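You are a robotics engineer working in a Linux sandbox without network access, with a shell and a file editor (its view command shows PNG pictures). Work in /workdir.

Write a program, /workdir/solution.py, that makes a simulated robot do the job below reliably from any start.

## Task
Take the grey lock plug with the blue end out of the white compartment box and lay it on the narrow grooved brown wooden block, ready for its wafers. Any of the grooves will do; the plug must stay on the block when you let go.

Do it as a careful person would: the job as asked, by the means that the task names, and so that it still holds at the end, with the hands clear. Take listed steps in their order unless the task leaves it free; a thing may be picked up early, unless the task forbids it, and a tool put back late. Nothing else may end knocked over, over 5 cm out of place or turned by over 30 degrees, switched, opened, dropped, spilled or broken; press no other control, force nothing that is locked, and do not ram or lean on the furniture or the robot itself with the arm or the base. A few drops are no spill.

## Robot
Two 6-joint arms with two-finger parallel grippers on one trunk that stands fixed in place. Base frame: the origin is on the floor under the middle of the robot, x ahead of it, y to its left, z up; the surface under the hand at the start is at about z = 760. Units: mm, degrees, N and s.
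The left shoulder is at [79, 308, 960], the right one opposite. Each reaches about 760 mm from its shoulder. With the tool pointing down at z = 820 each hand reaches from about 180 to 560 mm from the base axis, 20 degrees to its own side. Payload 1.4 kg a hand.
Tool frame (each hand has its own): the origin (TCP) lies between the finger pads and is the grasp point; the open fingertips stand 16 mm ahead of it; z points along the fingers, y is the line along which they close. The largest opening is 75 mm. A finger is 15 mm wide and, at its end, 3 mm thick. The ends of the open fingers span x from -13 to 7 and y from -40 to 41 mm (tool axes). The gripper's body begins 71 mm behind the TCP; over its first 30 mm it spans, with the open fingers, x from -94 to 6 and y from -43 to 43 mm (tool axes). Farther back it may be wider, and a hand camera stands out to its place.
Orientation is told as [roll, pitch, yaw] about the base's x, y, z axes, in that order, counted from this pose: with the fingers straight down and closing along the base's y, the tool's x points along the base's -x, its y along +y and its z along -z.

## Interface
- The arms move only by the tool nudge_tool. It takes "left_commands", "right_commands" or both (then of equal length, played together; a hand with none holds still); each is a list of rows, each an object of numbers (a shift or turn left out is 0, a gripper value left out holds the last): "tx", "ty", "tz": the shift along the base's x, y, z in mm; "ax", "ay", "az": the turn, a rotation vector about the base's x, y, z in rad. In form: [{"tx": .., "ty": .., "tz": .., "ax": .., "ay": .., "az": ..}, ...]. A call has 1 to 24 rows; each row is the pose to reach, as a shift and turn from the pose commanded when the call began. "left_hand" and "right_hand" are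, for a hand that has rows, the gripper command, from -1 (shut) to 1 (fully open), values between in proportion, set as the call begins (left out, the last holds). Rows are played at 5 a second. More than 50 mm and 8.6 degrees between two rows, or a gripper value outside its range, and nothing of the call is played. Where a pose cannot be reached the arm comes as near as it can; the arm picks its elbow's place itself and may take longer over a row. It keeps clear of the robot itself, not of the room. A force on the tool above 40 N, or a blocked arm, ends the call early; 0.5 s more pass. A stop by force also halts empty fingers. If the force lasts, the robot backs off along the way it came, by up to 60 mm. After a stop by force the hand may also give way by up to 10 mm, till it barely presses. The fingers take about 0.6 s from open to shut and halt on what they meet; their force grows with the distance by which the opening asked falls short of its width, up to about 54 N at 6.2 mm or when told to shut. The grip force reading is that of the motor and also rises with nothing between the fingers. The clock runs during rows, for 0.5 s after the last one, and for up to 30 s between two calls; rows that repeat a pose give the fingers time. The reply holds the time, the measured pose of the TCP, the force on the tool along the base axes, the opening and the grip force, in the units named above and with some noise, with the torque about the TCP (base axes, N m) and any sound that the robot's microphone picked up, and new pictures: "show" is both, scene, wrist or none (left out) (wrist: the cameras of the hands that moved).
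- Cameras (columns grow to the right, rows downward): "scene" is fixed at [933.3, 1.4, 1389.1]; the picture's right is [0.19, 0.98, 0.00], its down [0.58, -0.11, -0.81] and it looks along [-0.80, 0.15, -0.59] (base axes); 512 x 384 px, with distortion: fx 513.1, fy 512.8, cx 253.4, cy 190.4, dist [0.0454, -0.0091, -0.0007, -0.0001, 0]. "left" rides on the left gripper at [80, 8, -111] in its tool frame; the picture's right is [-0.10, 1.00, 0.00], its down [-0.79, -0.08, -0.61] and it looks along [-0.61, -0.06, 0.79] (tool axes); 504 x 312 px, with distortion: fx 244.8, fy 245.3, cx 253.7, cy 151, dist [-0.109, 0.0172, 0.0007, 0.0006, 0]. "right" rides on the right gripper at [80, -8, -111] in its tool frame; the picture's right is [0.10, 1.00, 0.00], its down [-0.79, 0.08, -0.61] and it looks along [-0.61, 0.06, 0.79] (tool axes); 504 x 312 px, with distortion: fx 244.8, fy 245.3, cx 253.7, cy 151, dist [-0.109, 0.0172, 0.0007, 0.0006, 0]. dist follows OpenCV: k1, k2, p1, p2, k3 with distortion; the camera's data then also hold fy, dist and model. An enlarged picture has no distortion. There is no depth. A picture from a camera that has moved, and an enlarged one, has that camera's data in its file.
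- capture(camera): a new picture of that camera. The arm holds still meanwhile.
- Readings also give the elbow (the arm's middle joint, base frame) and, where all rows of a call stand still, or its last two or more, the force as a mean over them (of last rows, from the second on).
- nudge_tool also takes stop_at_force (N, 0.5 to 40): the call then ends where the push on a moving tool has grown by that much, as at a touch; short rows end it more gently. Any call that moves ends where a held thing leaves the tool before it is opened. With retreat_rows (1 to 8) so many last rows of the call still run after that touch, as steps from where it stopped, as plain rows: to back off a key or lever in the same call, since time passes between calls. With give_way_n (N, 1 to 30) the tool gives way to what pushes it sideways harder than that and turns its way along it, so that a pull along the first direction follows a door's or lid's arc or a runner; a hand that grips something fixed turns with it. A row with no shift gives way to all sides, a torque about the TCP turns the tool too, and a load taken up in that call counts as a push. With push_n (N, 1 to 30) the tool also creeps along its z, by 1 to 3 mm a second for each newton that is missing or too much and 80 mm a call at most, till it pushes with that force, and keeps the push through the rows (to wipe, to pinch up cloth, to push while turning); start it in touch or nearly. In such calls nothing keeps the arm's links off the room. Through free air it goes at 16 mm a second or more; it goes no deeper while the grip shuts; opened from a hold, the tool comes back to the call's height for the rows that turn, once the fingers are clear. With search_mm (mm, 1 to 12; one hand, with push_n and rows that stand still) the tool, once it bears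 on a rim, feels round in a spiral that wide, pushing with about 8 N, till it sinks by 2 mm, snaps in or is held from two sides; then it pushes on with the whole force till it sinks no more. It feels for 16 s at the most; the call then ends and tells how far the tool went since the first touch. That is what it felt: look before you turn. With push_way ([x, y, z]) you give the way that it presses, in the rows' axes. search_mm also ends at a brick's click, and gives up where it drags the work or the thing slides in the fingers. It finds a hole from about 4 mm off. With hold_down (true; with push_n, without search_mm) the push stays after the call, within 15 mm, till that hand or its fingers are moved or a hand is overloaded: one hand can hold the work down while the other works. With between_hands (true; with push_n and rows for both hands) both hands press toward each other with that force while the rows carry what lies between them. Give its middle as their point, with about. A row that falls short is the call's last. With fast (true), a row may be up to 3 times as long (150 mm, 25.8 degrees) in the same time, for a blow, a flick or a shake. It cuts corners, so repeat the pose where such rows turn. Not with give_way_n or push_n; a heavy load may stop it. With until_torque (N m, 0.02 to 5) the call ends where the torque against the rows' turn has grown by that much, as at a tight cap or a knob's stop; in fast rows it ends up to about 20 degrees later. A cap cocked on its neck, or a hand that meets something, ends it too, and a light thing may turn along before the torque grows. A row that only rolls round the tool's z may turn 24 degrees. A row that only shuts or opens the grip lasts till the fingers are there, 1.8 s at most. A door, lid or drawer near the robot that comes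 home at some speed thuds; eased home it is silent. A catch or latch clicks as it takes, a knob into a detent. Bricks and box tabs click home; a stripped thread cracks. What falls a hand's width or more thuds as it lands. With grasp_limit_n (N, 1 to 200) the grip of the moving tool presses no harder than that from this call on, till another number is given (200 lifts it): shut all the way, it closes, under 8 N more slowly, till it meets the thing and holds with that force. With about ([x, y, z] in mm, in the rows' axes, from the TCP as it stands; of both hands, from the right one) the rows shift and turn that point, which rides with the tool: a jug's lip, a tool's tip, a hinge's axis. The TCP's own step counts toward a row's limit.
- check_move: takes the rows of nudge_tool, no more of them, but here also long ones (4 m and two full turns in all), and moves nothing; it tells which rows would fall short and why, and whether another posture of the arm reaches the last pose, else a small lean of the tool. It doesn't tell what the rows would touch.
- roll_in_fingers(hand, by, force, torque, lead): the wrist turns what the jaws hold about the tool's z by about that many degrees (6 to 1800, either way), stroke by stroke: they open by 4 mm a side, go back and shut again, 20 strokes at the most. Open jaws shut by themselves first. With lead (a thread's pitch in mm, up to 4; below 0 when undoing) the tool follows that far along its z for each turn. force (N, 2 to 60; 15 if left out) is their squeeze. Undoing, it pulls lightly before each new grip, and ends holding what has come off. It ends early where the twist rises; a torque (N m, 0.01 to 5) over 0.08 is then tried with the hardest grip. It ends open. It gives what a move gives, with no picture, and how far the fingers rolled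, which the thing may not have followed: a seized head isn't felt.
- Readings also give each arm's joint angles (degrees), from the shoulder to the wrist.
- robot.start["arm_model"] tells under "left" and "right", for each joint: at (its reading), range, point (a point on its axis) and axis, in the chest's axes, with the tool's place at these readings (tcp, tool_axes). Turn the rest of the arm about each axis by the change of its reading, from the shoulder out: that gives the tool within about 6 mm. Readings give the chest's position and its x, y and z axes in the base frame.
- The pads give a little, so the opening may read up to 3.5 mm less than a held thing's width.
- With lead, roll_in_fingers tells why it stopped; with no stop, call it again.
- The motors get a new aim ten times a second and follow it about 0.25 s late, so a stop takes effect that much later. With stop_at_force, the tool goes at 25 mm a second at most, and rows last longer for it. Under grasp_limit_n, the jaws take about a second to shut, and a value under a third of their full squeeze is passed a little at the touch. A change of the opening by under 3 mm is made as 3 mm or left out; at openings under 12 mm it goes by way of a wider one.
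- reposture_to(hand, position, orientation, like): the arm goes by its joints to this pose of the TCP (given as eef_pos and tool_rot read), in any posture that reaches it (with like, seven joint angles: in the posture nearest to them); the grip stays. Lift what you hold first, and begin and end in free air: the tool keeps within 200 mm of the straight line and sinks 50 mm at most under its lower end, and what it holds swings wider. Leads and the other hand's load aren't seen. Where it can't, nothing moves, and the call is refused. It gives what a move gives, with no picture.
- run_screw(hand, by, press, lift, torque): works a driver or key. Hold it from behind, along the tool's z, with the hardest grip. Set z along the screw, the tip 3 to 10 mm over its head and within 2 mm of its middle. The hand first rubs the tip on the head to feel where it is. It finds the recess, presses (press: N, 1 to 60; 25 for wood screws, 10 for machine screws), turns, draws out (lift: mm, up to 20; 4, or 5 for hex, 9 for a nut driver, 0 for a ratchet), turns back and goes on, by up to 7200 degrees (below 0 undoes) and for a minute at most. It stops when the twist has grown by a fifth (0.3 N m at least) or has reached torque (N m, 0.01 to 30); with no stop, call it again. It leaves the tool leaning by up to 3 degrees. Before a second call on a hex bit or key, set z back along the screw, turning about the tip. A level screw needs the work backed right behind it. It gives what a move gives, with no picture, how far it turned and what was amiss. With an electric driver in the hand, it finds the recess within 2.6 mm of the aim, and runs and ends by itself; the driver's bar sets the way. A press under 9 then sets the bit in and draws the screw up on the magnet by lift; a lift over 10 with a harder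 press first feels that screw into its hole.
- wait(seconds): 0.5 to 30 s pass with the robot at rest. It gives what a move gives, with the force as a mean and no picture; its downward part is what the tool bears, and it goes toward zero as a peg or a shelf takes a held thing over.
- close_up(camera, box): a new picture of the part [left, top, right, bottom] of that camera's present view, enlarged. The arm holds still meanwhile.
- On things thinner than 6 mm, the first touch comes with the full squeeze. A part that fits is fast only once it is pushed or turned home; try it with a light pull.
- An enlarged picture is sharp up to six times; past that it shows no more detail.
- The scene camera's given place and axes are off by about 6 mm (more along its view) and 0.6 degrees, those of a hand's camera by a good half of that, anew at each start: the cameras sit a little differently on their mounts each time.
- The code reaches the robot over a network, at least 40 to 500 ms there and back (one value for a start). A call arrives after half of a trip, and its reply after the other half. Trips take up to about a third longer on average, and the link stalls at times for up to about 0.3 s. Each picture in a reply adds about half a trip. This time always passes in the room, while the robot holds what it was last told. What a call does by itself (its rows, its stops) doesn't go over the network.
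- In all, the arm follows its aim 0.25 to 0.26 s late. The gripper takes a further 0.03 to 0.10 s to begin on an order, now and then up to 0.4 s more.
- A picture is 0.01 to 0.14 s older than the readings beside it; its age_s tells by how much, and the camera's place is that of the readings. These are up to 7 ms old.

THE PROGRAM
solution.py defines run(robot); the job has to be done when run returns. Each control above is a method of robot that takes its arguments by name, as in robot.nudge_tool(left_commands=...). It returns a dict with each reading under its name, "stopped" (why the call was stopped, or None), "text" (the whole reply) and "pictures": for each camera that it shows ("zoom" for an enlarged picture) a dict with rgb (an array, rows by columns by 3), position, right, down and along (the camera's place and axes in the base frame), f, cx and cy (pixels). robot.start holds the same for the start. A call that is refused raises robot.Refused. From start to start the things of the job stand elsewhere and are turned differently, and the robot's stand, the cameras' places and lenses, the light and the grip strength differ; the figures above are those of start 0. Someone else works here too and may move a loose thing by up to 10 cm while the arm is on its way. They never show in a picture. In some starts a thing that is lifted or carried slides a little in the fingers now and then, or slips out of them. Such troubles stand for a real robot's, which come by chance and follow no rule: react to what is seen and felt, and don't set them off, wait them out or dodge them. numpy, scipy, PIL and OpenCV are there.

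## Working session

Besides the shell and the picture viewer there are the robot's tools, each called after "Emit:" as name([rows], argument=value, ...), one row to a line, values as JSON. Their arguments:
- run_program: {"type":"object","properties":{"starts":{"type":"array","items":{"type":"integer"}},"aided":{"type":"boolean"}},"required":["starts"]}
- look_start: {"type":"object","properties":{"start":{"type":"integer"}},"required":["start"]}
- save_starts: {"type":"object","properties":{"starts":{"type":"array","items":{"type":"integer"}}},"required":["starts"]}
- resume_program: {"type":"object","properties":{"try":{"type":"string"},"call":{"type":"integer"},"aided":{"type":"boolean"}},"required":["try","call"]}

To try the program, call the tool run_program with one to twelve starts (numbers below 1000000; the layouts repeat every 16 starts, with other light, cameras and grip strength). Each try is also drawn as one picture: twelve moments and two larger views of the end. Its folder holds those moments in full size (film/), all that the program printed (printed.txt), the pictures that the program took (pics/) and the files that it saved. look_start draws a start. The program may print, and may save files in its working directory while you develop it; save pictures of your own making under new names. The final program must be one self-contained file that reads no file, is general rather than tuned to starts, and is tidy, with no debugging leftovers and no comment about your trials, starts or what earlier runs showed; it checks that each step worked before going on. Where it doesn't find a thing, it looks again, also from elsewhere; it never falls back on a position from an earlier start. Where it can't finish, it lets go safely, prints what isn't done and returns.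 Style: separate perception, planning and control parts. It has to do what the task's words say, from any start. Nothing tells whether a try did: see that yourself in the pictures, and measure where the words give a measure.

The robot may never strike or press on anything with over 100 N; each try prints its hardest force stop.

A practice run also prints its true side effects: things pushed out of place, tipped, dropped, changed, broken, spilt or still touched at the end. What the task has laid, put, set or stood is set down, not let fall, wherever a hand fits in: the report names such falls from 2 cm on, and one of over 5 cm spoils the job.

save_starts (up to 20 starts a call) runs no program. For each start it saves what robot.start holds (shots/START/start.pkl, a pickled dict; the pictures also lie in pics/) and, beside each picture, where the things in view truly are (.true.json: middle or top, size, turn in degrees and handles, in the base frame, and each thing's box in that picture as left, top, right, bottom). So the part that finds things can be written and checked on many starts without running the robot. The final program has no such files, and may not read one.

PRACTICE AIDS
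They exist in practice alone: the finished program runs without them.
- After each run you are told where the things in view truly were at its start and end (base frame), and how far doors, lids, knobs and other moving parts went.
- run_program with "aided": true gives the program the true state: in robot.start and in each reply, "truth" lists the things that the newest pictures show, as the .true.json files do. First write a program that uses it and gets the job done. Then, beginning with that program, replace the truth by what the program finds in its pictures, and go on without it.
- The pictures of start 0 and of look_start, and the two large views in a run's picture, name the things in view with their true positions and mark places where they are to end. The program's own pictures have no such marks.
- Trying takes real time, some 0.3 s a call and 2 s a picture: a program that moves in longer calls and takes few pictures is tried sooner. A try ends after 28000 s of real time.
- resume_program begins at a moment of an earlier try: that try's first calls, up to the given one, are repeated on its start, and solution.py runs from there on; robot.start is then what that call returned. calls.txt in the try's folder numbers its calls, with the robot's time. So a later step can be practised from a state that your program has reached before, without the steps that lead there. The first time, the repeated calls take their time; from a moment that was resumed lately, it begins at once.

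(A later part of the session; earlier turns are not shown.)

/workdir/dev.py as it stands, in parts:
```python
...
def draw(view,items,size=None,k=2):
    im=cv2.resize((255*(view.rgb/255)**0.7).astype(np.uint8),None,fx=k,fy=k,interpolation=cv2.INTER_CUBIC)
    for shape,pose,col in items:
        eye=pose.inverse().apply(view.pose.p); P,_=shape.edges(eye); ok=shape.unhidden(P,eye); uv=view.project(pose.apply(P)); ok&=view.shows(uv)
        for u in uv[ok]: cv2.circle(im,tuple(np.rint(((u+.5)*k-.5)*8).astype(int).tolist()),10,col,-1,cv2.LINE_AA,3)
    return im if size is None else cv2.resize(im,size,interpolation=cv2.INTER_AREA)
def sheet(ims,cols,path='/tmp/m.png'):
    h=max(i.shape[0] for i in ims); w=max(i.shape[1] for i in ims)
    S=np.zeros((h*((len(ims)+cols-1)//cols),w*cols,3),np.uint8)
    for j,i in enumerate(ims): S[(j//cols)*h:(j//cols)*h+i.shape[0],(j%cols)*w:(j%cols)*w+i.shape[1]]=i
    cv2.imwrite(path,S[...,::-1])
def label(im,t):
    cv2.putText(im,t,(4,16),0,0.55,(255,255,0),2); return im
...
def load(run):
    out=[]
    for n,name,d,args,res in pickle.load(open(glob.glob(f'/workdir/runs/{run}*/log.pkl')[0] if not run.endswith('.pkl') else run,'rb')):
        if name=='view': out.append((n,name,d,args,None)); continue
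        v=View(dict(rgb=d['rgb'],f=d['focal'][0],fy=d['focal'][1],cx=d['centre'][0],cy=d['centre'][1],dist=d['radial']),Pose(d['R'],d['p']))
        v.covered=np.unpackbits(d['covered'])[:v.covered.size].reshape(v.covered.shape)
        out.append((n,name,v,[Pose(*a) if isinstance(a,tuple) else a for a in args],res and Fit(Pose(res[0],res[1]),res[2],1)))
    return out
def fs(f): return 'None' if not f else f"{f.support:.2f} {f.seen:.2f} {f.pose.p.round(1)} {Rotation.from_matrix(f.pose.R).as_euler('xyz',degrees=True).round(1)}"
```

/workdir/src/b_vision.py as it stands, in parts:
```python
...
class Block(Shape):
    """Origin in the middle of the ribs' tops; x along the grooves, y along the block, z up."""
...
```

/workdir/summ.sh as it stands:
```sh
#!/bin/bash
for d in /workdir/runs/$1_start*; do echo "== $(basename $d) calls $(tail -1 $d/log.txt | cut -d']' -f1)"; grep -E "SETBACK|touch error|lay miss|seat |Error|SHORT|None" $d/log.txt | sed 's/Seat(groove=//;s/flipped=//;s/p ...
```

Emit:
run_program(starts=[30,17,24,25,26,27,31,19], aided=true)

```text
start 30: the program ran to its end; ended at 283 s after 274 calls; force stops 0; side effects: none; picture: runs/014_start30/film.png
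truly, at the start (base frame, mm): lock plug middle [450.0, -23.0, 770.0], turned -135.0 degrees; grooved block middle [202.0, -106.0, 771.0], turned -32.0 degrees; high-window wafer middle [358.0, 25.0, 761.0], turned 22.0 degrees; high-window wafer middle [356.0, 16.0, 761.0], turned -142.0 degrees; high-window wafer middle [347.0, 7.0, 761.0], turned -141.0 degrees; high-window wafer middle [381.0, 25.0, 762.0], turned 0.0 degrees; high-window wafer middle [356.0, 4.0, 763.0], turned -85.0 degrees; high-window wafer middle [366.0, 11.0, 761.0], turned 180.0 degrees; high-window wafer middle [366.0, 4.0, 763.0], turned 20.0 degrees; high-window wafer middle [352.0, -2.0, 763.0], turned -29.0 degrees; high-window wafer middle [380.0, 2.0, 764.0], turned 103.0 degrees; high-window wafer middle [371.0, -7.0, 765.0], turned 43.0 degrees; high-window wafer middle [361.0, -18.0, 763.0], turned 36.0 degrees; high-window wafer middle [382.0, -15.0, 762.0], turned 60.0 degrees; key pair middle [313.0, -218.0, 779.0], turned 83.0 degrees; key pair middle [266.0, -227.0, 769.0], turned -168.0 degrees
truly, at the end (base frame, mm): lock plug middle [450.0, -19.0, 770.0], turned -134.0 degrees; grooved block middle [202.0, -106.0, 771.0], turned -32.0 degrees; high-window wafer middle [387.0, -8.0, 763.0], turned -136.0 degrees; high-window wafer middle [382.0, -5.0, 763.0], turned -161.0 degrees; high-window wafer middle [382.0, -15.0, 762.0], turned 60.0 degrees; high-window wafer middle [380.0, 2.0, 764.0], turned 103.0 degrees; high-window wafer middle [376.0, -6.0, 762.0], turned -107.0 degrees; high-window wafer middle [385.0, 18.0, 763.0], turned 16.0 degrees; high-window wafer middle [371.0, -7.0, 765.0], turned 43.0 degrees; high-window wafer middle [380.0, 11.0, 763.0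], turned 0.0 degrees; high-window wafer middle [371.0, -13.0, 762.0], turned 83.0 degrees; high-window wafer middle [375.0, 6.0, 763.0], turned -98.0 degrees; high-window wafer middle [381.0, 25.0, 762.0], turned 0.0 degrees; high-window wafer middle [364.0, -1.0, 763.0], turned -9.0 degrees; high-window wafer middle [366.0, 4.0, 763.0], turned 20.0 degrees; high-window wafer middle [363.0, -15.0, 762.0], turned 71.0 degrees
truly, parts that move: key ring turns from -150 (shut) to 150 (open) degrees: -28.9 at the start, -28.9 to -28.9 on the way, -28.9 at the end; key ring turns from -150 (shut) to 150 (open) degrees: -40.8 at the start, -40.8 to -40.8 on the way, -40.8 at the end; second key turns from -150 (shut) to 150 (open) degrees: 51.1 at the start, 51.1 to 51.1 on the way, 51.1 at the end; second key turns from -150 (shut) to 150 (open) degrees: 9 at the start, 9 to 9 on the way, 9 at the end; second key turns from -150 (shut) to 150 (open) degrees: 0.5 at the start, 0.5 to 0.5 on the way, 0.5 at the end; key ring turns from -150 (shut) to 150 (open) degrees: -28.9 at the start, -28.9 to -28.9 on the way, -28.9 at the end; second key turns from -150 (shut) to 150 (open) degrees: 51.1 at the start, 51.1 to 51.1 on the way, 51.1 at the end
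The plug has not been laid on the block: lost sight of the block.

start 17: the program ran to its end; ended at 59 s after 53 calls; force stops 0; side effects: none; picture: runs/014_start17/film.png
truly, at the start (base frame, mm): lock plug middle [450.0, 48.0, 770.0], turned -135.0 degrees; grooved block middle [380.0, -40.0, 769.0], turned 110.0 degrees; key pair middle [313.0, -147.0, 779.0], turned 83.0 degrees; second key middle [323.0, -152.0, 769.0], turned to 51.1 degrees (shut -150.0, open 150.0); key ring middle [302.0, -155.0, 769.0], turned to -28.9 degrees (shut -150.0, open 150.0); key pair middle [267.0, -156.0, 769.0], turned -168.0 degrees; key ring middle [301.0, -179.0, 774.0], turned to -40.8 degrees (shut -150.0, open 150.0); key middle [333.0, -157.0, 763.0], turned -38.0 degrees; key pair middle [349.0, -192.0, 785.0], turned 157.0 degrees; high-window wafer middle [347.0, 78.0, 761.0], turned -141.0 degrees; high-window wafer middle [358.0, 96.0, 761.0], turned 22.0 degrees; high-window wafer middle [356.0, 75.0, 763.0], turned -85.0 degrees; high-window wafer middle [356.0, 87.0, 761.0], turned -142.0 degrees; high-window wafer middle [352.0, 69.0, 763.0], turned -29.0 degrees; key pair middle [361.0, -126.0, 764.0], turned 131.0 degrees; key middle [269.0, -63.0, 763.0], turned 65.0 degrees
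truly, at the end (base frame, mm): lock plug middle [379.0, -37.0, 778.0], turned -71.0 degrees; grooved block middle [379.0, -40.0, 769.0], turned 109.0 degrees; key pair middle [361.0, -126.0, 764.0], turned 131.0 degrees; key ring middle [378.0, -156.0, 764.0], turned to -39.6 degrees (shut -150.0, open 150.0); high-window wafer middle [361.0, 53.0, 763.0], turned 36.0 degrees; second key middle [323.0, -152.0, 769.0], turned to 51.1 degrees (shut -150.0, open 150.0); high-window wafer middle [382.0, 56.0, 762.0], turned 60.0 degrees; high-window wafer middle [363.0, 56.0, 762.0], turned 71.0 degrees; high-window wafer middle [371.0, 58.0, 762.0], turned 83.0 degrees; key pair middle [313.0, -147.0, 779.0], turned 83.0 degrees; key middle [333.0, -157.0, 763.0], turned -38.0 degrees; high-window wafer middle [371.0, 64.0, 765.0], turned 43.0 degrees; high-window wafer middle [387.0, 63.0, 763.0], turned -136.0 degrees; key middle [269.0, -63.0, 763.0], turned 65.0 degrees; high-window wafer middle [363.0, 62.0, 761.0], turned -4.0 degrees; high-window wafer middle [364.0, 69.0, 763.0], turned -9.0 degrees
truly, parts that move: second key turns from -150 (shut) to 150 (open) degrees: 51.1 at the start, 51.1 to 51.1 on the way, 51.1 at the end; key ring turns from -150 (shut) to 150 (open) degrees: -28.9 at the start, -28.9 to -28.9 on the way, -28.9 at the end; key ring turns from -150 (shut) to 150 (open) degrees: -40.8 at the start, -40.8 to -40.8 on the way, -40.8 at the end; second key turns from -150 (shut) to 150 (open) degrees: 51.1 at the start, 51.1 to 51.1 on the way, 51.1 at the end; second key turns from -150 (shut) to 150 (open) degrees: 9 at the start, 9 to 9 on the way, 9 at the end; key ring turns from -150 (shut) to 150 (open) degrees: -39.6 at the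 start, -39.6 to -39.6 on the way, -39.6 at the end; key ring turns from -150 (shut) to 150 (open) degrees: 17.8 at the start, 17.8 to 17.8 on the way, 17.8 at the end; key ring turns from -150 (shut) to 150 (open) degrees: -39.6 at the start, -39.6 to -39.6 on the way, -39.6 at the end

start 24: the program ran to its end; ended at 55 s after 50 calls; force stops 0; side effects: none; picture: runs/014_start24/film.png
truly, at the start (base frame, mm): lock plug middle [450.0, 48.0, 770.0], turned -135.0 degrees; grooved block middle [412.0, -97.0, 769.0], turned -154.0 degrees; key pair middle [313.0, -147.0, 779.0], turned 83.0 degrees; second key middle [323.0, -152.0, 769.0], turned to 51.1 degrees (shut -150.0, open 150.0); key ring middle [302.0, -155.0, 769.0], turned to -28.9 degrees (shut -150.0, open 150.0); key ring middle [301.0, -179.0, 774.0], turned to -40.8 degrees (shut -150.0, open 150.0); key pair middle [267.0, -156.0, 769.0], turned -168.0 degrees; key pair middle [349.0, -192.0, 785.0], turned 157.0 degrees; key middle [333.0, -157.0, 763.0], turned -38.0 degrees; second key middle [285.0, -196.0, 771.0], turned to 9.0 degrees (shut -150.0, open 150.0); key middle [273.0, -165.0, 763.0], turned 166.0 degrees; key pair middle [361.0, -126.0, 764.0], turned 131.0 degrees; key ring middle [384.0, -203.0, 781.0], turned to 17.8 degrees (shut -150.0, open 150.0); second key middle [352.0, -248.0, 794.0], turned to 47.5 degrees (shut -150.0, open 150.0); key middle [318.0, -216.0, 767.0], turned -108.0 degrees; second key middle [362.0, -229.0, 784.0], turned to 19.4 degrees (shut -150.0, open 150.0)
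truly, at the end (base frame, mm): lock plug middle [413.0, -97.0, 778.0], turned -154.0 degrees; grooved block middle [412.0, -97.0, 769.0], turned -154.0 degrees; key pair middle [361.0, -126.0, 764.0], turned 131.0 degrees; key ring middle [378.0, -156.0, 764.0], turned to -39.6 degrees (shut -150.0, open 150.0); second key middle [393.0, -187.0, 769.0], turned to 24.1 degrees (shut -150.0, open 150.0); key pair middle [349.0, -192.0, 785.0], turned 157.0 degrees; second key middle [384.0, -178.0, 763.0], turned to 32.5 degrees (shut -150.0, open 150.0); key ring middle [384.0, -203.0, 781.0], turned to 17.8 degrees (shut -150.0, open 150.0); second key middle [407.0, -205.0, 779.0], turned to 1.8 degrees (shut -150.0, open 150.0); second key middle [323.0, -152.0, 769.0], turned to 51.1 degrees (shut -150.0, open 150.0); key pair middle [313.0, -147.0, 779.0], turned 83.0 degrees; key middle [333.0, -157.0, 763.0], turned -38.0 degrees; key ring middle [403.0, -207.0, 769.0], turned to -35.6 degrees (shut -150.0, open 150.0); second key middle [425.0, -218.0, 775.0], turned to 39.9 degrees (shut -150.0, open 150.0); key ring middle [302.0, -155.0, 769.0], turned to -28.9 degrees (shut -150.0, open 150.0); second key middle [362.0, -229.0, 784.0], turned to 19.4 degrees (shut -150.0, open 150.0)
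truly, parts that move: second key turns from -150 (shut) to 150 (open) degrees: 51.1 at the start, 51.1 to 51.1 on the way, 51.1 at the end; key ring turns from -150 (shut) to 150 (open) degrees: -28.9 at the start, -28.9 to -28.9 on the way, -28.9 at the end; key ring turns from -150 (shut) to 150 (open) degrees: -40.8 at the start, -40.8 to -40.8 on the way, -40.8 at the end; second key turns from -150 (shut) to 150 (open) degrees: 9 at the start, 9 to 9 on the way, 9 at the end; key ring turns from -150 (shut) to 150 (open) degrees: 17.8 at the start, 17.8 to 17.8 on the way, 17.8 at the end; second key turns from -150 (shut) to 150 (open) degrees: 47.5 at the start, 47.5 to 47.5 on the way, 47.5 at the end; second key turns from -150 (shut) to 150 (open) degrees: 19.4 at the start, 19.4 to 19.4 on the way, 19.4 at the end; key ring turns from -150 (shut) to 150 (open) degrees: -39.6 at the start, -39.6 to -39.6 on the way, -39.6 at the end

start 25: the program ran to its end; ended at 62 s after 54 calls; force stops 0; side effects: none; picture: runs/014_start25/film.png
truly, at the start (base frame, mm): lock plug middle [415.0, 12.0, 770.0], turned -135.0 degrees; grooved block middle [310.0, -53.0, 769.0], turned -52.0 degrees; high-window wafer middle [322.0, 61.0, 761.0], turned 22.0 degrees; high-window wafer middle [346.0, 60.0, 762.0], turned 0.0 degrees; high-window wafer middle [320.0, 52.0, 761.0], turned -142.0 degrees; high-window wafer middle [320.0, 39.0, 763.0], turned -85.0 degrees; high-window wafer middle [350.0, 53.0, 763.0], turned 16.0 degrees; high-window wafer middle [345.0, 46.0, 763.0], turned 0.0 degrees; high-window wafer middle [331.0, 39.0, 763.0], turned 20.0 degrees; high-window wafer middle [331.0, 47.0, 761.0], turned 180.0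 degrees; high-window wafer middle [312.0, 42.0, 761.0], turned -141.0 degrees; high-window wafer middle [329.0, 34.0, 763.0], turned -9.0 degrees; high-window wafer middle [317.0, 33.0, 763.0], turned -29.0 degrees; high-window wafer middle [345.0, 37.0, 764.0], turned 103.0 degrees; high-window wafer middle [336.0, 29.0, 765.0], turned 43.0 degrees; high-window wafer middle [353.0, 38.0, 761.0], turned 136.0 degrees
truly, at the end (base frame, mm): lock plug middle [309.0, -51.0, 778.0], turned -51.0 degrees; grooved block middle [310.0, -53.0, 769.0], turned -51.0 degrees; high-window wafer middle [325.0, 17.0, 763.0], turned 36.0 degrees; high-window wafer middle [327.0, 21.0, 762.0], turned 71.0 degrees; high-window wafer middle [336.0, 22.0, 762.0], turned 83.0 degrees; high-window wafer middle [346.0, 20.0, 762.0], turned 60.0 degrees; high-window wafer middle [336.0, 29.0, 765.0], turned 43.0 degrees; high-window wafer middle [328.0, 27.0, 761.0], turned -4.0 degrees; high-window wafer middle [317.0, 33.0, 763.0], turned -29.0 degrees; high-window wafer middle [329.0, 34.0, 763.0], turned -9.0 degrees; high-window wafer middle [341.0, 29.0, 762.0], turned -107.0 degrees; key middle [234.0, -98.0, 763.0], turned 65.0 degrees; high-window wafer middle [322.0, 34.0, 762.0], turned 4.0 degrees; high-window wafer middle [352.0, 27.0, 763.0], turned -136.0 degrees; high-window wafer middle [347.0, 30.0, 763.0], turned -161.0 degrees; high-window wafer middle [320.0, 39.0, 763.0], turned -85.0 degrees
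truly, parts that move: key ring turns from -150 (shut) to 150 (open) degrees: -40.8 at the start, -40.8 to -40.8 on the way, -40.8 at the end; second key turns from -150 (shut) to 150 (open) degrees: 51.1 at the start, 51.1 to 51.1 on the way, 51.1 at the end; key ring turns from -150 (shut) to 150 (open) degrees: -28.9 at the start, -28.9 to -28.9 on the way, -28.9 at the end; second key turns from -150 (shut) to 150 (open) degrees: 47.5 at the start, 47.5 to 47.5 on the way, 47.5 at the end; key ring turns from -150 (shut) to 150 (open) degrees: 17.8 at the start, 17.8 to 17.8 on the way, 17.8 at the end; second key turns from -150 (shut) to 150 (open) degrees: 19.4 at the start, 19.4 to 19.4 on the way, 19.4 at the end; second key turns from -150 (shut) to 150 (open) degrees: 9 at the start, 9 to 9 on the way, 9 at the end; key ring turns from -150 (shut) to 150 (open) degrees: -21.3 at the start, -21.3 to -21.3 on the way, -21.3 at the end

start 26: the program ran to its end; ended at 48 s after 48 calls; force stops 0; side effects: none; picture: runs/014_start26/film.png
truly, at the start (base frame, mm): lock plug middle [450.0, 48.0, 770.0], turned -135.0 degrees; grooved block middle [383.0, -53.0, 769.0], turned 176.0 degrees; key pair middle [313.0, -147.0, 779.0], turned 83.0 degrees; key ring middle [302.0, -155.0, 769.0], turned to -28.9 degrees (shut -150.0, open 150.0); second key middle [323.0, -153.0, 769.0], turned to 51.1 degrees (shut -150.0, open 150.0); key ring middle [301.0, -179.0, 774.0], turned to -40.8 degrees (shut -150.0, open 150.0); key pair middle [266.0, -156.0, 769.0], turned -168.0 degrees; key middle [333.0, -157.0, 763.0], turned -38.0 degrees; key pair middle [349.0, -192.0, 785.0], turned 156.0 degrees; key middle [273.0, -165.0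, 763.0], turned 166.0 degrees; second key middle [285.0, -196.0, 771.0], turned to 9.0 degrees (shut -150.0, open 150.0); key pair middle [361.0, -126.0, 764.0], turned 131.0 degrees; key middle [269.0, -63.0, 763.0], turned 65.0 degrees; key middle [318.0, -216.0, 767.0], turned -108.0 degrees; key ring middle [384.0, -203.0, 781.0], turned to 17.8 degrees (shut -150.0, open 150.0); high-window wafer middle [358.0, 96.0, 761.0], turned 22.0 degrees
truly, at the end (base frame, mm): lock plug middle [385.0, -54.0, 778.0], turned 176.0 degrees; grooved block middle [382.0, -54.0, 769.0], turned 176.0 degrees; key pair middle [361.0, -126.0, 764.0], turned 131.0 degrees; key ring middle [378.0, -157.0, 764.0], turned to -39.6 degrees (shut -150.0, open 150.0); second key middle [323.0, -153.0, 769.0], turned to 51.1 degrees (shut -150.0, open 150.0); key pair middle [313.0, -147.0, 779.0], turned 83.0 degrees; key middle [333.0, -157.0, 763.0], turned -38.0 degrees; high-window wafer middle [361.0, 52.0, 763.0], turned 36.0 degrees; key middle [269.0, -63.0, 763.0], turned 65.0 degrees; high-window wafer middle [382.0, 56.0, 762.0], turned 60.0 degrees; high-window wafer middle [363.0, 56.0, 762.0], turned 71.0 degrees; high-window wafer middle [371.0, 58.0, 762.0], turned 83.0 degrees; key ring middle [302.0, -155.0, 769.0], turned to -28.9 degrees (shut -150.0, open 150.0); high-window wafer middle [371.0, 64.0, 765.0], turned 43.0 degrees; high-window wafer middle [387.0, 63.0, 763.0], turned -136.0 degrees; high-window wafer middle [363.0, 62.0, 761.0], turned -4.0 degrees
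truly, parts that move: key ring turns from -150 (shut) to 150 (open) degrees: -28.9 at the start, -28.9 to -28.9 on the way, -28.9 at the end; second key turns from -150 (shut) to 150 (open) degrees: 51.1 at the start, 51.1 to 51.1 on the way, 51.1 at the end; key ring turns from -150 (shut) to 150 (open) degrees: -40.8 at the start, -40.8 to -40.8 on the way, -40.8 at the end; second key turns from -150 (shut) to 150 (open) degrees: 9 at the start, 9 to 9 on the way, 9 at the end; key ring turns from -150 (shut) to 150 (open) degrees: 17.8 at the start, 17.8 to 17.8 on the way, 17.8 at the end; key ring turns from -150 (shut) to 150 (open) degrees: -39.6 at the start, -39.6 to -39.6 on the way, -39.6 at the end; key ring turns from -150 (shut) to 150 (open) degrees: -39.6 at the start, -39.6 to -39.6 on the way, -39.6 at the end; second key turns from -150 (shut) to 150 (open) degrees: 51.1 at the start, 51.1 to 51.1 on the way, 51.1 at the end

start 27: the program ran to its end; ended at 60 s after 47 calls; force stops 0; side effects: none; picture: runs/014_start27/film.png
truly, at the start (base frame, mm): lock plug middle [380.0, -23.0, 770.0], turned -135.0 degrees; grooved block middle [338.0, -190.0, 769.0], turned 59.0 degrees; second key middle [282.0, -319.0, 794.0], turned to 47.5 degrees (shut -150.0, open 150.0); key pair middle [327.0, -347.0, 794.0], turned -53.0 degrees; key ring middle [306.0, -318.0, 788.0], turned to -6.8 degrees (shut -150.0, open 150.0); key pair middle [293.0, -322.0, 789.0], turned 24.0 degrees; key ring middle [265.0, -332.0, 793.0], turned to -21.3 degrees (shut -150.0, open 150.0); second key middle [291.0, -300.0, 784.0], turned to 19.4 degrees (shut -150.0, open 150.0); key ring middle [313.0, -274.0, 781.0], turned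 to 17.8 degrees (shut -150.0, open 150.0); second key middle [295.0, -347.0, 787.0], turned to 37.5 degrees (shut -150.0, open 150.0); key pair middle [279.0, -263.0, 785.0], turned 156.0 degrees; key pair middle [313.0, -292.0, 777.0], turned 67.0 degrees; second key middle [336.0, -276.0, 779.0], turned to 1.8 degrees (shut -150.0, open 150.0); key pair middle [308.0, -315.0, 776.0], turned 89.0 degrees; key ring middle [348.0, -311.0, 776.0], turned to -6.4 degrees (shut -150.0, open 150.0); key ring middle [261.0, -338.0, 786.0], turned to 6.0 degrees (shut -150.0, open 150.0)
truly, at the end (base frame, mm): lock plug middle [338.0, -187.0, 778.0], turned -121.0 degrees; grooved block middle [337.0, -188.0, 769.0], turned 59.0 degrees; key pair middle [291.0, -197.0, 764.0], turned 131.0 degrees; key ring middle [307.0, -227.0, 764.0], turned to -39.6 degrees (shut -150.0, open 150.0); key pair middle [279.0, -263.0, 785.0], turned 156.0 degrees; key ring middle [313.0, -274.0, 781.0], turned to 17.8 degrees (shut -150.0, open 150.0); second key middle [322.0, -257.0, 769.0], turned to 24.1 degrees (shut -150.0, open 150.0); second key middle [336.0, -276.0, 779.0], turned to 1.8 degrees (shut -150.0, open 150.0); second key middle [314.0, -249.0, 763.0], turned to 32.5 degrees (shut -150.0, open 150.0); second key middle [252.0, -223.0, 769.0], turned to 51.1 degrees (shut -150.0, open 150.0); key pair middle [242.0, -218.0, 779.0], turned 83.0 degrees; second key middle [354.0, -289.0, 775.0], turned to 39.9 degrees (shut -150.0, open 150.0); second key middle [291.0, -300.0, 784.0], turned to 19.4 degrees (shut -150.0, open 150.0); key middle [262.0, -228.0, 763.0], turned -38.0 degrees; key pair middle [313.0, -292.0, 777.0], turned 67.0 degrees; second key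 middle [369.0, -281.0, 763.0], turned to -2.8 degrees (shut -150.0, open 150.0)
truly, parts that move: second key turns from -150 (shut) to 150 (open) degrees: 47.5 at the start, 47.5 to 47.5 on the way, 47.5 at the end; key ring turns from -150 (shut) to 150 (open) degrees: -6.8 at the start, -6.8 to -6.8 on the way, -6.8 at the end; key ring turns from -150 (shut) to 150 (open) degrees: -21.3 at the start, -21.3 to -21.3 on the way, -21.3 at the end; second key turns from -150 (shut) to 150 (open) degrees: 19.4 at the start, 19.4 to 19.4 on the way, 19.4 at the end; key ring turns from -150 (shut) to 150 (open) degrees: 17.8 at the start, 17.8 to 17.8 on the way, 17.8 at the end; second key turns from -150 (shut) to 150 (open) degrees: 37.5 at the start, 37.5 to 37.5 on the way, 37.5 at the end; second key turns from -150 (shut) to 150 (open) degrees: 1.8 at the start, 1.8 to 1.8 on the way, 1.8 at the end; key ring turns from -150 (shut) to 150 (open) degrees: -6.4 at the start, -6.4 to -6.4 on the way, -6.4 at the end

start 31: the program ran to its end; ended at 92 s after 118 calls; force stops 0; side effects: none; picture: runs/014_start31/film.png
truly, at the start (base frame, mm): lock plug middle [450.0, -23.0, 770.0], turned -135.0 degrees; grooved block middle [402.0, -159.0, 769.0], turned -125.0 degrees; key pair middle [313.0, -218.0, 779.0], turned 83.0 degrees; key pair middle [266.0, -227.0, 769.0], turned -168.0 degrees; key middle [269.0, -133.0, 763.0], turned 65.0 degrees; key ring middle [302.0, -226.0, 769.0], turned to -28.9 degrees (shut -150.0, open 150.0); second key middle [323.0, -223.0, 769.0], turned to 51.1 degrees (shut -150.0, open 150.0); key ring middle [301.0, -250.0, 774.0], turned to -40.8 degrees (shut -150.0, open 150.0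); key middle [333.0, -228.0, 763.0], turned -38.0 degrees; key middle [273.0, -236.0, 763.0], turned 166.0 degrees; second key middle [285.0, -267.0, 771.0], turned to 9.0 degrees (shut -150.0, open 150.0); key pair middle [349.0, -263.0, 785.0], turned 156.0 degrees; key middle [206.0, -176.0, 763.0], turned 15.0 degrees; key pair middle [361.0, -197.0, 764.0], turned 131.0 degrees; key middle [318.0, -286.0, 767.0], turned -108.0 degrees; second key middle [300.0, -289.0, 771.0], turned to 0.5 degrees (shut -150.0, open 150.0)
truly, at the end (base frame, mm): lock plug middle [402.0, -161.0, 778.0], turned -125.0 degrees; grooved block middle [402.0, -159.0, 769.0], turned -125.0 degrees; key pair middle [361.0, -197.0, 764.0], turned 131.0 degrees; key ring middle [378.0, -227.0, 764.0], turned to -39.6 degrees (shut -150.0, open 150.0); key pair middle [349.0, -263.0, 785.0], turned 156.0 degrees; second key middle [323.0, -223.0, 769.0], turned to 51.1 degrees (shut -150.0, open 150.0); second key middle [393.0, -257.0, 769.0], turned to 24.1 degrees (shut -150.0, open 150.0); second key middle [384.0, -249.0, 763.0], turned to 32.5 degrees (shut -150.0, open 150.0); key pair middle [313.0, -218.0, 779.0], turned 83.0 degrees; second key middle [407.0, -276.0, 779.0], turned to 1.8 degrees (shut -150.0, open 150.0); key middle [333.0, -228.0, 763.0], turned -38.0 degrees; second key middle [425.0, -289.0, 775.0], turned to 39.9 degrees (shut -150.0, open 150.0); second key middle [362.0, -300.0, 784.0], turned to 19.4 degrees (shut -150.0, open 150.0); key pair middle [384.0, -292.0, 777.0], turned 67.0 degrees; key pair middle [266.0, -227.0, 769.0], turned -168.0 degrees; key middle [318.0, -286.0, 767.0], turned -108.0 degrees
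truly, parts that move: key ring turns from -150 (shut) to 150 (open) degrees: -28.9 at the start, -28.9 to -28.9 on the way, -28.9 at the end; second key turns from -150 (shut) to 150 (open) degrees: 51.1 at the start, 51.1 to 51.1 on the way, 51.1 at the end; key ring turns from -150 (shut) to 150 (open) degrees: -40.8 at the start, -40.8 to -40.8 on the way, -40.8 at the end; second key turns from -150 (shut) to 150 (open) degrees: 9 at the start, 9 to 9 on the way, 9 at the end; second key turns from -150 (shut) to 150 (open) degrees: 0.5 at the start, 0.5 to 0.5 on the way, 0.5 at the end; second key turns from -150 (shut) to 150 (open) degrees: 32.5 at the start, 32.5 to 32.5 on the way, 32.5 at the end; second key turns from -150 (shut) to 150 (open) degrees: 24.1 at the start, 24.1 to 24.1 on the way, 24.1 at the end; second key turns from -150 (shut) to 150 (open) degrees: 1.8 at the start, 1.8 to 1.8 on the way, 1.8 at the end

start 19: the program ran to its end; ended at 674 s after 862 calls; force stops 0; side effects: none; picture: runs/014_start19/film.png
truly, at the start (base frame, mm): lock plug middle [415.0, 12.0, 770.0], turned -135.0 degrees; grooved block middle [326.0, -76.0, 769.0], turned 26.0 degrees; high-window wafer middle [322.0, 61.0, 761.0], turned 22.0 degrees; high-window wafer middle [346.0, 60.0, 762.0], turned 0.0 degrees; high-window wafer middle [320.0, 52.0, 761.0], turned -142.0 degrees; high-window wafer middle [350.0, 53.0, 763.0], turned 16.0 degrees; high-window wafer middle [320.0, 39.0, 763.0], turned -85.0 degrees; high-window wafer middle [312.0, 42.0, 761.0], turned -141.0 degrees; high-window wafer middle [331.0, 47.0, 761.0], turned 180.0 degrees; high-window wafer middle [345.0, 46.0, 763.0], turned 0.0 degrees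; high-window wafer middle [331.0, 39.0, 763.0], turned 20.0 degrees; key pair middle [278.0, -183.0, 779.0], turned 83.0 degrees; high-window wafer middle [317.0, 33.0, 763.0], turned -29.0 degrees; high-window wafer middle [329.0, 34.0, 763.0], turned -9.0 degrees; high-window wafer middle [345.0, 37.0, 764.0], turned 103.0 degrees; high-window wafer middle [336.0, 29.0, 765.0], turned 43.0 degrees
truly, at the end (base frame, mm): lock plug middle [343.0, -68.0, 776.0], turned 104.0 degrees; grooved block middle [326.0, -76.0, 769.0], turned 26.0 degrees; key pair middle [278.0, -183.0, 779.0], turned 83.0 degrees; key middle [234.0, -98.0, 763.0], turned 65.0 degrees; second key middle [288.0, -188.0, 769.0], turned to 51.1 degrees (shut -150.0, open 150.0); key ring middle [267.0, -190.0, 769.0], turned to -28.9 degrees (shut -150.0, open 150.0); key middle [297.0, -192.0, 763.0], turned -38.0 degrees; key pair middle [326.0, -161.0, 764.0], turned 131.0 degrees; key pair middle [231.0, -192.0, 769.0], turned -168.0 degrees; key ring middle [266.0, -214.0, 774.0], turned to -40.8 degrees (shut -150.0, open 150.0); key ring middle [342.0, -192.0, 764.0], turned to -39.6 degrees (shut -150.0, open 150.0); key middle [238.0, -201.0, 763.0], turned 166.0 degrees; key pair middle [314.0, -228.0, 785.0], turned 156.0 degrees; second key middle [249.0, -231.0, 771.0], turned to 9.0 degrees (shut -150.0, open 150.0); second key middle [349.0, -214.0, 763.0], turned to 32.5 degrees (shut -150.0, open 150.0); key middle [282.0, -251.0, 767.0], turned -108.0 degrees
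truly, parts that move: second key turns from -150 (shut) to 150 (open) degrees: 51.1 at the start, 51.1 to 51.1 on the way, 51.1 at the end; key ring turns from -150 (shut) to 150 (open) degrees: -28.9 at the start, -28.9 to -28.9 on the way, -28.9 at the end; key ring turns from -150 (shut) to 150 (open) degrees: -40.8 at the start, -40.8 to -40.8 on the way, -40.8 at the end; key ring turns from -150 (shut) to 150 (open) degrees: 17.8 at the start, 17.8 to 17.8 on the way, 17.8 at the end; key ring turns from -150 (shut) to 150 (open) degrees: -39.6 at the start, -39.6 to -39.6 on the way, -39.6 at the end; second key turns from -150 (shut) to 150 (open) degrees: 47.5 at the start, 47.5 to 47.5 on the way, 47.5 at the end; second key turns from -150 (shut) to 150 (open) degrees: 19.4 at the start, 19.4 to 19.4 on the way, 19.4 at the end; second key turns from -150 (shut) to 150 (open) degrees: 9 at the start, 9 to 9 on the way, 9 at the end
The plug has not been laid on the block: the plug is nowhere to be seen.
```

```bash
cd /workdir; ./summ.sh 014 600; grep -v "None" runs/014_start19/log.txt | awk '/true grooved/{k=$5$6$7$8; if(k==p)next; p=k} /true lock/{k2=$5$6$7$8; if(k2==p2)next; p2=k2} {print}' | sed -n '18,75p' | cut -c1-175
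```

```text
== 014_start17 calls [53
[21] touch error 3.69|[27] seat 0.0, False, 0, 0)|[35] lay miss [-1.1, 2.7, -30.1]|[41] lay miss [0.1, -2.2, 0.5]|[45] lay miss [0.8, -0.5, 0.4]|

== 014_start19 calls [862
[22] touch error 2.07|[27] seat 0.0, False, 0, 0)|[33] lay miss [-1.0, 3.1, -25.4]|[40] lay miss [-1.0, 0.5, 0.7]|[45] plug None|[47] plug None|[48] plug None|[49] plug None|[50] SETBACK the plug doesn't lie in a groove|[53] plug None|[54] plug None|[55] plug None|[57] plug None|[58] plug None|[59] plug None|[63] plug None|[64] plug None|[65] plug None|[67] plug None|[68] plug None|[69] plug None|[73] plug None|[74] plug None|[75] plug None|[77] plug None|[78] plug None|[79] plug None|[83] plug None|[84] plug None|[85] plug None|[87] plug None|[88] plug None|[89] plug None|[93] plug None|[94] 

== 014_start24 calls [50
[21] touch error 1.64|[27] seat 0.0, False, 0, 0)|[35] lay miss [-2.0, 2.8, -26.5]|[39] lay miss [0.9, 1.2, 0.7]|[42] lay miss [-0.2, -0.6, -1.0]|

== 014_start25 calls [54
[22] touch error 3.07|[31] seat 0.0, False, 0, 0)|[39] lay miss [0.1, 2.6, -27.8]|[43] lay miss [0.6, 1.9, -0.5]|[46] lay miss [0.7, 0.6, 0.7]|

== 014_start26 calls [48
[11] plug None|[20] touch error 2.47|[26] seat 0.0, True, 0, 0)|[34] lay miss [-4.1, 0.3, -28.1]|[40] lay miss [0.0, 0.6, 1.2]|

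== 014_start27 calls [47
[19] touch error 2.66|[28] seat 0.0, False, 0, 0)|[36] lay miss [-0.2, 1.1, -24.6]|[39] lay miss [1.5, -0.3, 0.4]|

== 014_start30 calls [274
[11] plug None|[22] touch error 1.28|[30] seat 0.0, True, 0, 0)|[35] SETBACK the block has moved|[38] seat 0.0, True, 0, 0)|[43] block None|[45] block None|[46] block None|[47] block None|[48] block None|[50] block None|[51] block None|[52] block None|[54] block None|[55] block None|[56] block None|[58] SETBACK lost sight of the block|[61] seat 0.0, True, 0, 0)|[66] block None|[70] block None|[72] block None|[73] block None|[74] block None|[75] block None|[77] block None|[78] block None|[79] block None|[81] block None|[82] block None|[83] block None|[85] SETBACK lost sight of the block|[88] se

== 014_start31 calls [118
[18] plug None|[20] plug None|[21] plug None|[22] plug None|[23] plug None|[25] plug None|[26] plug None|[27] plug None|[29] plug None|[30] plug None|[31] plug None|[33] SETBACK lost sight of the plug|[40] block None|[41] block None|[42] block None|[50] plug None|[52] plug None|[53] plug None|[54] plug None|[55] plug None|[57] plug None|[58] plug None|[59] plug None|[61] plug None|[62] plug None|[63] plug None|[65] SETBACK lost sight of the plug|[72] block None|[73] block None|[74] block None|[82] plug None|[87] touch error 2.75|[98] seat 0.0, False, 0, 0)|[106] lay miss [-2.3, 1.3, -27.4]|[11

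[18]   mv r n=5 d=[1.4, 2.0, -12.7]  -> [414.9, 16.9, 784.4] [-0.1, -12.8, 45.9] F[-1.6, -0.6, 1.7] o=30.2 g=0.1   
[19]   mv r n=6 d=[-3.1, -1.0, -2.2]  -> [409.4, 12.5, 782.3] [0.0, -11.4, 45.9] F[3.3, 3.2, 2.8] o=30.2 g=0.0   
[20]   mv r n=6 d=[2.4, 3.4, -0.1]  -> [409.8, 13.3, 782.3] [0.0, -12.3, 45.9] F[5.4, 5.2, 4.6] o=30.2 g=0.0   
[21]   mv r n=3 d=[0.0, 0.0, -7.0]  -> [409.7, 13.2, 781.8] [0.0, -12.3, 45.9] F[1.7, 2.3, 6.9] o=30.2 g=0.0   
[22]   mv r n=1 d=[0.0, 0.0, 6.5]  -> [409.7, 13.3, 782.3] [0.0, -12.4, 45.9] F[3.7, 4.1, 3.8] o=30.2 g=0.0   
[22] touch error 2.07
[22] grasp miss [1.3, 0.1, 0.0]
[23]   mv r n=5 d=[0.0, 0.0, 0.0] {'right_hand': -1.0} -> [413.4, 12.1, 782.0] [-0.9, -13.0, 46.0] F[0.7, -0.1, 3.9] o=11.2 g=53.2   
[23] held [-4.8, 0.0, 12.6] [180.0, -14.6, 180.0]
[24]   mv r n=5 d=[0.0, 0.0, 58.0]  -> [411.2, 11.6, 821.3] [-0.5, -12.4, 46.0] F[-3.0, -2.7, -2.1] o=11.2 g=52.7   
[25]   mv r n=2 d=[0.0, 0.0, 18.7]  -> [411.1, 12.3, 840.1] [-0.4, -12.4, 46.0] F[1.8, 0.9, -1.8] o=11.2 g=52.5   
[26]     true lock plug [417.0, 10.0, 827.0] -135.0 3
[26] held_plug_in fit 0.68 0.46 [414.9, 16.9, 829.3] [-0.3, -0.5, 46.2]
[26] held [-3.4, 0.0, 11.9] [-179.9, -11.9, 179.7]
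[27]   chk every row is in reach
[27] seat Seat(groove=0.0, flipped=False, pitch=0, roll=0)
[28]   mv r n=9 d=[-86.1, -89.4, -0.2]  -> [324.3, -71.6, 845.9] [0.3, -11.4, 26.2] F[5.5, 4.4, -0.6] o=11.2 g=53.0   
[29]     true lock plug [329.0, -73.0, 833.0] -154.0 2
[29] held_plug_in fit 0.74 0.46 [329.2, -69.1, 834.8] [0.3, 0.4, 26.8]
[29] held [-3.2, 0.0, 11.8] [-179.9, -11.8, 179.5]
[30] block fit 0.77 1.00 [328.2, -72.2, 778.5] [-0.6, -2.9, 27.0]
[31]   mv r n=3 d=[-0.1, -2.4, -27.0]  -> [325.2, -74.3, 824.3] [-0.4, -15.0, 26.2] F[3.4, 3.5, 0.1] o=11.2 g=53.3   
[32]     true lock plug [331.0, -77.0, 812.0] -155.0 5
[32] held_plug_in fit 0.74 0.43 [330.5, -72.3, 813.4] [-0.4, -3.1, 26.6]
[32] held [-3.2, 0.1, 11.6] [-179.9, -11.8, 179.5]
[33] block fit 0.70 1.00 [326.8, -70.9, 778.2] [-1.2, -2.6, 26.9]
[33] lay miss [-1.0, 3.1, -25.4]
[34]   mv r n=6 d=[-2.3, 2.4, -25.4]  -> [325.6, -71.3, 801.4] [-0.3, -15.6, 26.3] F[0.1, 0.1, 1.3] o=11.2 g=52.8   
[35]   mv r n=6 d=[-2.8, -1.3, -3.0]  -> [322.7, -71.8, 799.2] [-1.2, -14.4, 26.8] F[0.1, -0.4, 1.3] o=11.2 g=53.1   
[36]   mv r n=6 d=[0.1, -0.8, -0.8]  -> [323.0, -71.5, 798.7] [-1.2, -14.6, 26.8] F[0.8, -0.9, 1.0] o=11.2 g=52.9   
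[37]   mv r n=6 d=[-0.2, -1.1, -0.3]  -> [321.7, -73.2, 798.9] [-1.2, -14.6, 26.7] F[0.1, 0.3, 1.7] o=11.2 g=53.2   
[38]   mv r n=6 d=[1.1, 0.6, -0.5]  -> [323.4, -71.7, 797.4] [-1.2, -14.6, 26.7] F[-0.4, 0.7, 2.1] o=11.2 g=52.9   
[39]     true lock plug [329.0, -74.0, 786.0] -154.0 4
[39] held_plug_in fit 0.72 0.43 [328.0, -69.0, 787.3] [-1.1, -2.5, 27.1]
[39] held [-3.0, 0.1, 11.4] [-179.9, -12.0, 179.4]
[40] block fit 0.65 0.89 [325.6, -70.2, 778.0] [-1.8, -2.8, 26.3]
[40] lay miss [-1.0, 0.5, 0.7]
[41]   mv r n=3 d=[0.0, 0.0, 0.0] {'right_hand': -0.5466666666666666} -> [322.4, -72.4, 796.6] [-1.2, -14.5, 26.7] F[-0.2, 0.0, 0.9] o=17.2 g=0.1   
[42]   mv r n=3 d=[0.0, 0.0, 0.0] {'right_hand': -0.19999999999999996} -> [322.4, -72.6, 796.5] [-1.2, -14.5, 26.7] F[-0.1, -0.7, 1.2] o=30.2 g=0.1   
[43]   mv r n=3 d=[0.0, 0.0, 35.0]  -> [319.1, -76.1, 823.9] [-1.5, -13.4, 26.8] F[0.6, 0.0, -2.1] o=30.2 g=0.0   
[44]   mv r n=1 d=[0.0, 0.0, 7.6]  -> [318.0, -77.0, 830.1] [-1.5, -13.3, 26.8] F[1.9, 0.8, -2.2] o=30.2 g=0.0   
[45]     true lock plug [343.0, -68.0, 776.0] 104.0 90
[50] block fit 0.75 1.00 [327.0, -71.1, 778.5] [-0.9, -3.0, 26.9]
[50] SETBACK the plug doesn't lie in a groove
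[51]   mv r n=2 d=[0.0, 0.0, 19.8]  -> [318.5, -77.2, 850.3] [-1.5, -13.3, 26.8] F[-0.5, -0.4, -1.8] o=30.2 g=0.0   
[60]   chk every row is in reach
[61]   mv r n=5 d=[20.0, 17.8, 39.4]  -> [341.7, -56.2, 898.1] [-0.3, -6.2, 43.3] F[-3.8, -3.9, -0.9] o=30.2 g=0.0   
[70]   chk every row is in reach
[71]   mv r n=3 d=[46.9, 36.7, -8.0]  -> [387.5, -20.3, 892.8] [-0.2, -5.1, 43.1] F[-8.0, -7.9, -2.4] o=30.2 g=0.1   
[80]   chk every row is in reach
[81]   mv r n=6 d=[-89.2, -89.6, -3.6]  -> [300.0, -109.8, 881.7] [-0.2, -3.9, 42.3] F[3.6, 3.8, 0.3] o=30.2 g=0.0   
[90]   chk every row is in reach
[91]   mv r n=7 d=[1.7, 170.5, 9.4]  -> [302.2, 60.4, 896.0] [0.2, -6.5, 58.6] F[-2.7, -5.6, -0.7] o=30.2 g=0.1   
[100]   chk every row is in reach
[101]   mv r n=6 d=[97.0, -80.5, -6.1]  -> [397.9, -21.8, 891.4] [0.1, -4.8, 42.3] F[-8.9, -6.7, -2.7] o=30.2 g=0.0   
[110]   chk every row is in reach
[111]   mv r n=6 d=[76.3, -122.8, -1.7]  -> [474.4, -142.2, 888.8] [-0.2, -4.8, 22.8] F[-7.0, -2.3, -1.6] o=30.2 g=0.1   
[117]   chk every row is in reach
```

View /workdir/runs/014_start19/film.png

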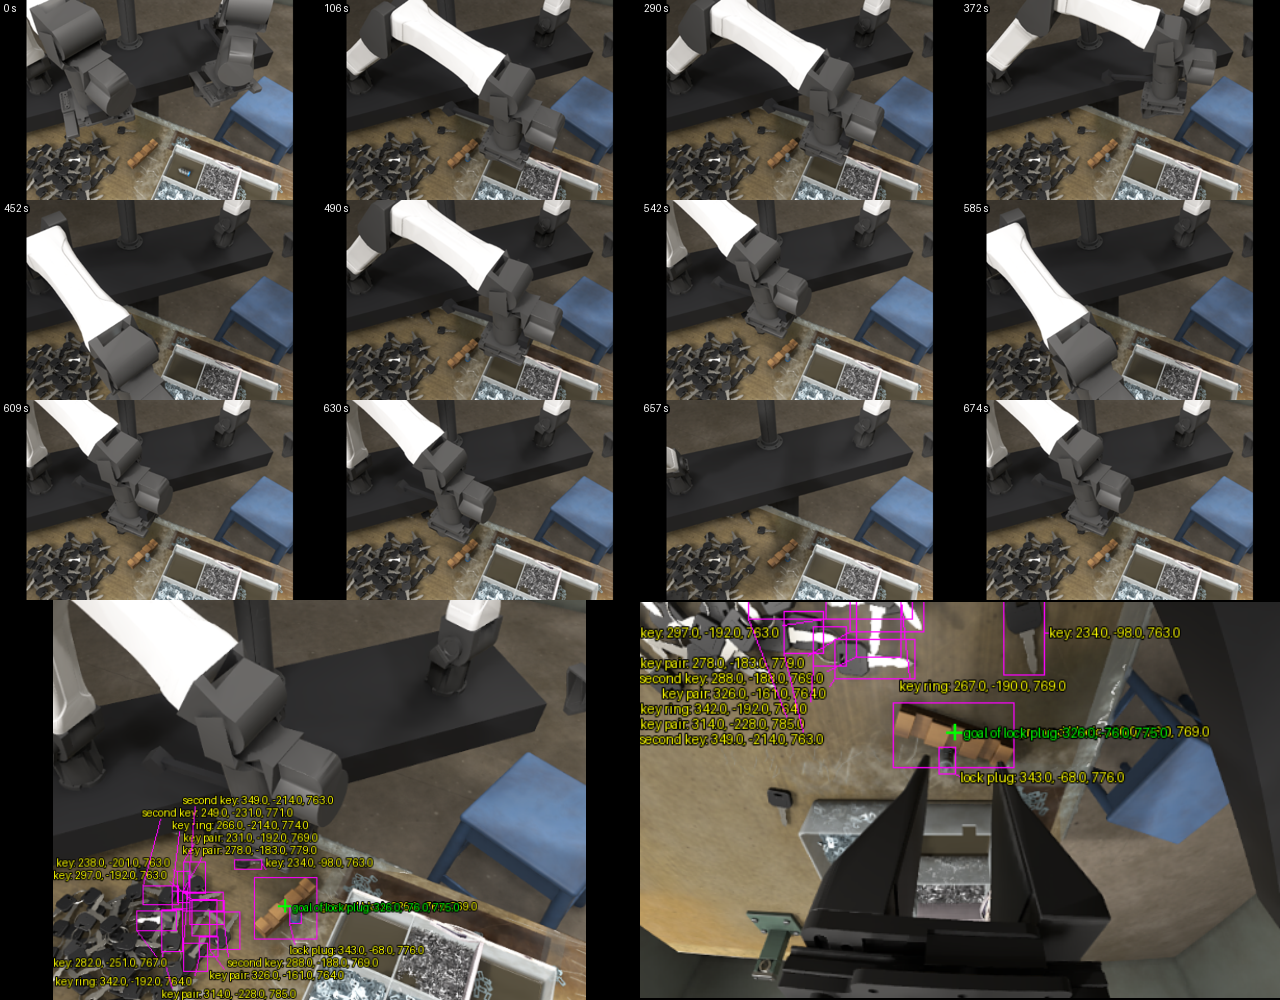

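```bash
cd /workdir; cat > /tmp/b3.py <<'E'
exec(open('/workdir/dev.py').read())
ims=[]
for s,kind,ns in ((31,'plug',(18,50,82)),(30,'block',(35,41,43,66,70,72))):
    L=load(f'014_start{s}')
    for n,name,v,args,fit in [e for e in L if e[1]==kind and e[0] in ns]:
        ims.append(label(draw(v,[(Block(),fit.pose,(0,255,0))] if fit else [],(504,320)),f'{s} {n} {fs(fit)}'))
sheet(ims,3)
E
python /tmp/b3.py; sed -n '/^\[35\]/,/^\[43\]/p' runs/014_start30/log.txt | cut -c1-170 | grep -v true; sed -n '/^\[13\]/,/^\[18\]/p' runs/014_start31/log.txt | cut -c1-170; grep -h "\] held \[" runs/01[34]_start{17,18,20,24,25,26,27,28,29,31}/log.txt -c; for f in runs/01[34]_start*/log.txt; do grep "true lock" $f | tail -1 | awk '{printf "%s ", $NF}'; done
```

```text
[35] block fit 0.52 1.00 [213.6, -67.4, 783.7] [-2.3, -7.4, 148.3]
[35] SETBACK the block has moved
[36] held_plug_in fit 0.74 0.51 [200.5, -95.4, 836.6] [3.8, 7.0, -31.0]
[36] held [-3.9, 0.4, 14.7] [180.0, -6.6, -180.0]
[37]   chk right hand would fall short: row 12 (row 12: the arm would meet the robot's body; short by 20.0 mm and 0.0 deg
[38]   chk every row is in reach
[38] seat Seat(groove=0.0, flipped=True, pitch=0, roll=0)
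[39]   mv r n=3 d=[15.3, 27.0, -9.5]  -> [209.6, -69.3, 842.5] [2.5, 0.8, -31.7] F[-2.8, -3.5, -0.1] o=11.2 g=60.1   
[40] held_plug_in fit 0.69 0.51 [213.0, -70.1, 827.9] [2.6, 7.5, -31.3]
[40] held [-3.8, 0.3, 14.5] [-180.0, -6.7, 179.9]
[41] block fit 0.61 1.00 [197.6, -92.9, 780.9] [-2.9, -7.3, 148.5]
[42]   mv r n=2 d=[-13.6, -24.3, 0.0]  -> [197.5, -90.5, 842.2] [2.5, 0.8, -32.0] F[2.3, 2.3, -0.3] o=11.2 g=59.6   
[13]   mv r n=1 d=[2.9, -4.1, 0.0]  -> [450.4, -33.7, 852.9] [-0.2, -13.2, 47.1] F[-5.3, -3.5, -0.5] o=30.4 g=0.0   
[14]     true lock plug [450.0, -23.0, 770.0] -135.0 3
[14]     true grooved block [402.0, -159.0, 769.0] -125.0 0
[14] plug fit 0.69 1.00 [453.4, -27.9, 766.3] [0.4, -2.2, 46.8]
[15]   mv r n=4 d=[-1.0, 0.9, -35.5]  -> [452.1, -31.3, 822.7] [-0.1, -13.1, 46.8] F[0.6, 0.2, 1.3] o=30.4 g=0.1   
[16]     true lock plug [450.0, -23.0, 770.0] -135.0 3
[16]     true grooved block [402.0, -159.0, 769.0] -125.0 0
[16] plug fit 0.70 1.00 [453.5, -26.4, 766.3] [-0.6, -1.8, 46.8]
[17]   mv r n=3 d=[-2.7, 0.2, -29.2]  -> [450.3, -32.1, 793.1] [-0.1, -13.0, 46.7] F[1.5, 0.5, 3.2] o=30.4 g=0.1   
[18]     true lock plug [450.0, -23.0, 770.0] -135.0 3
14
6
5
6
6
6
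5
5
7
6
5
30 0 60 30 16 9 30 90 0 21 0 0 7 0 
```

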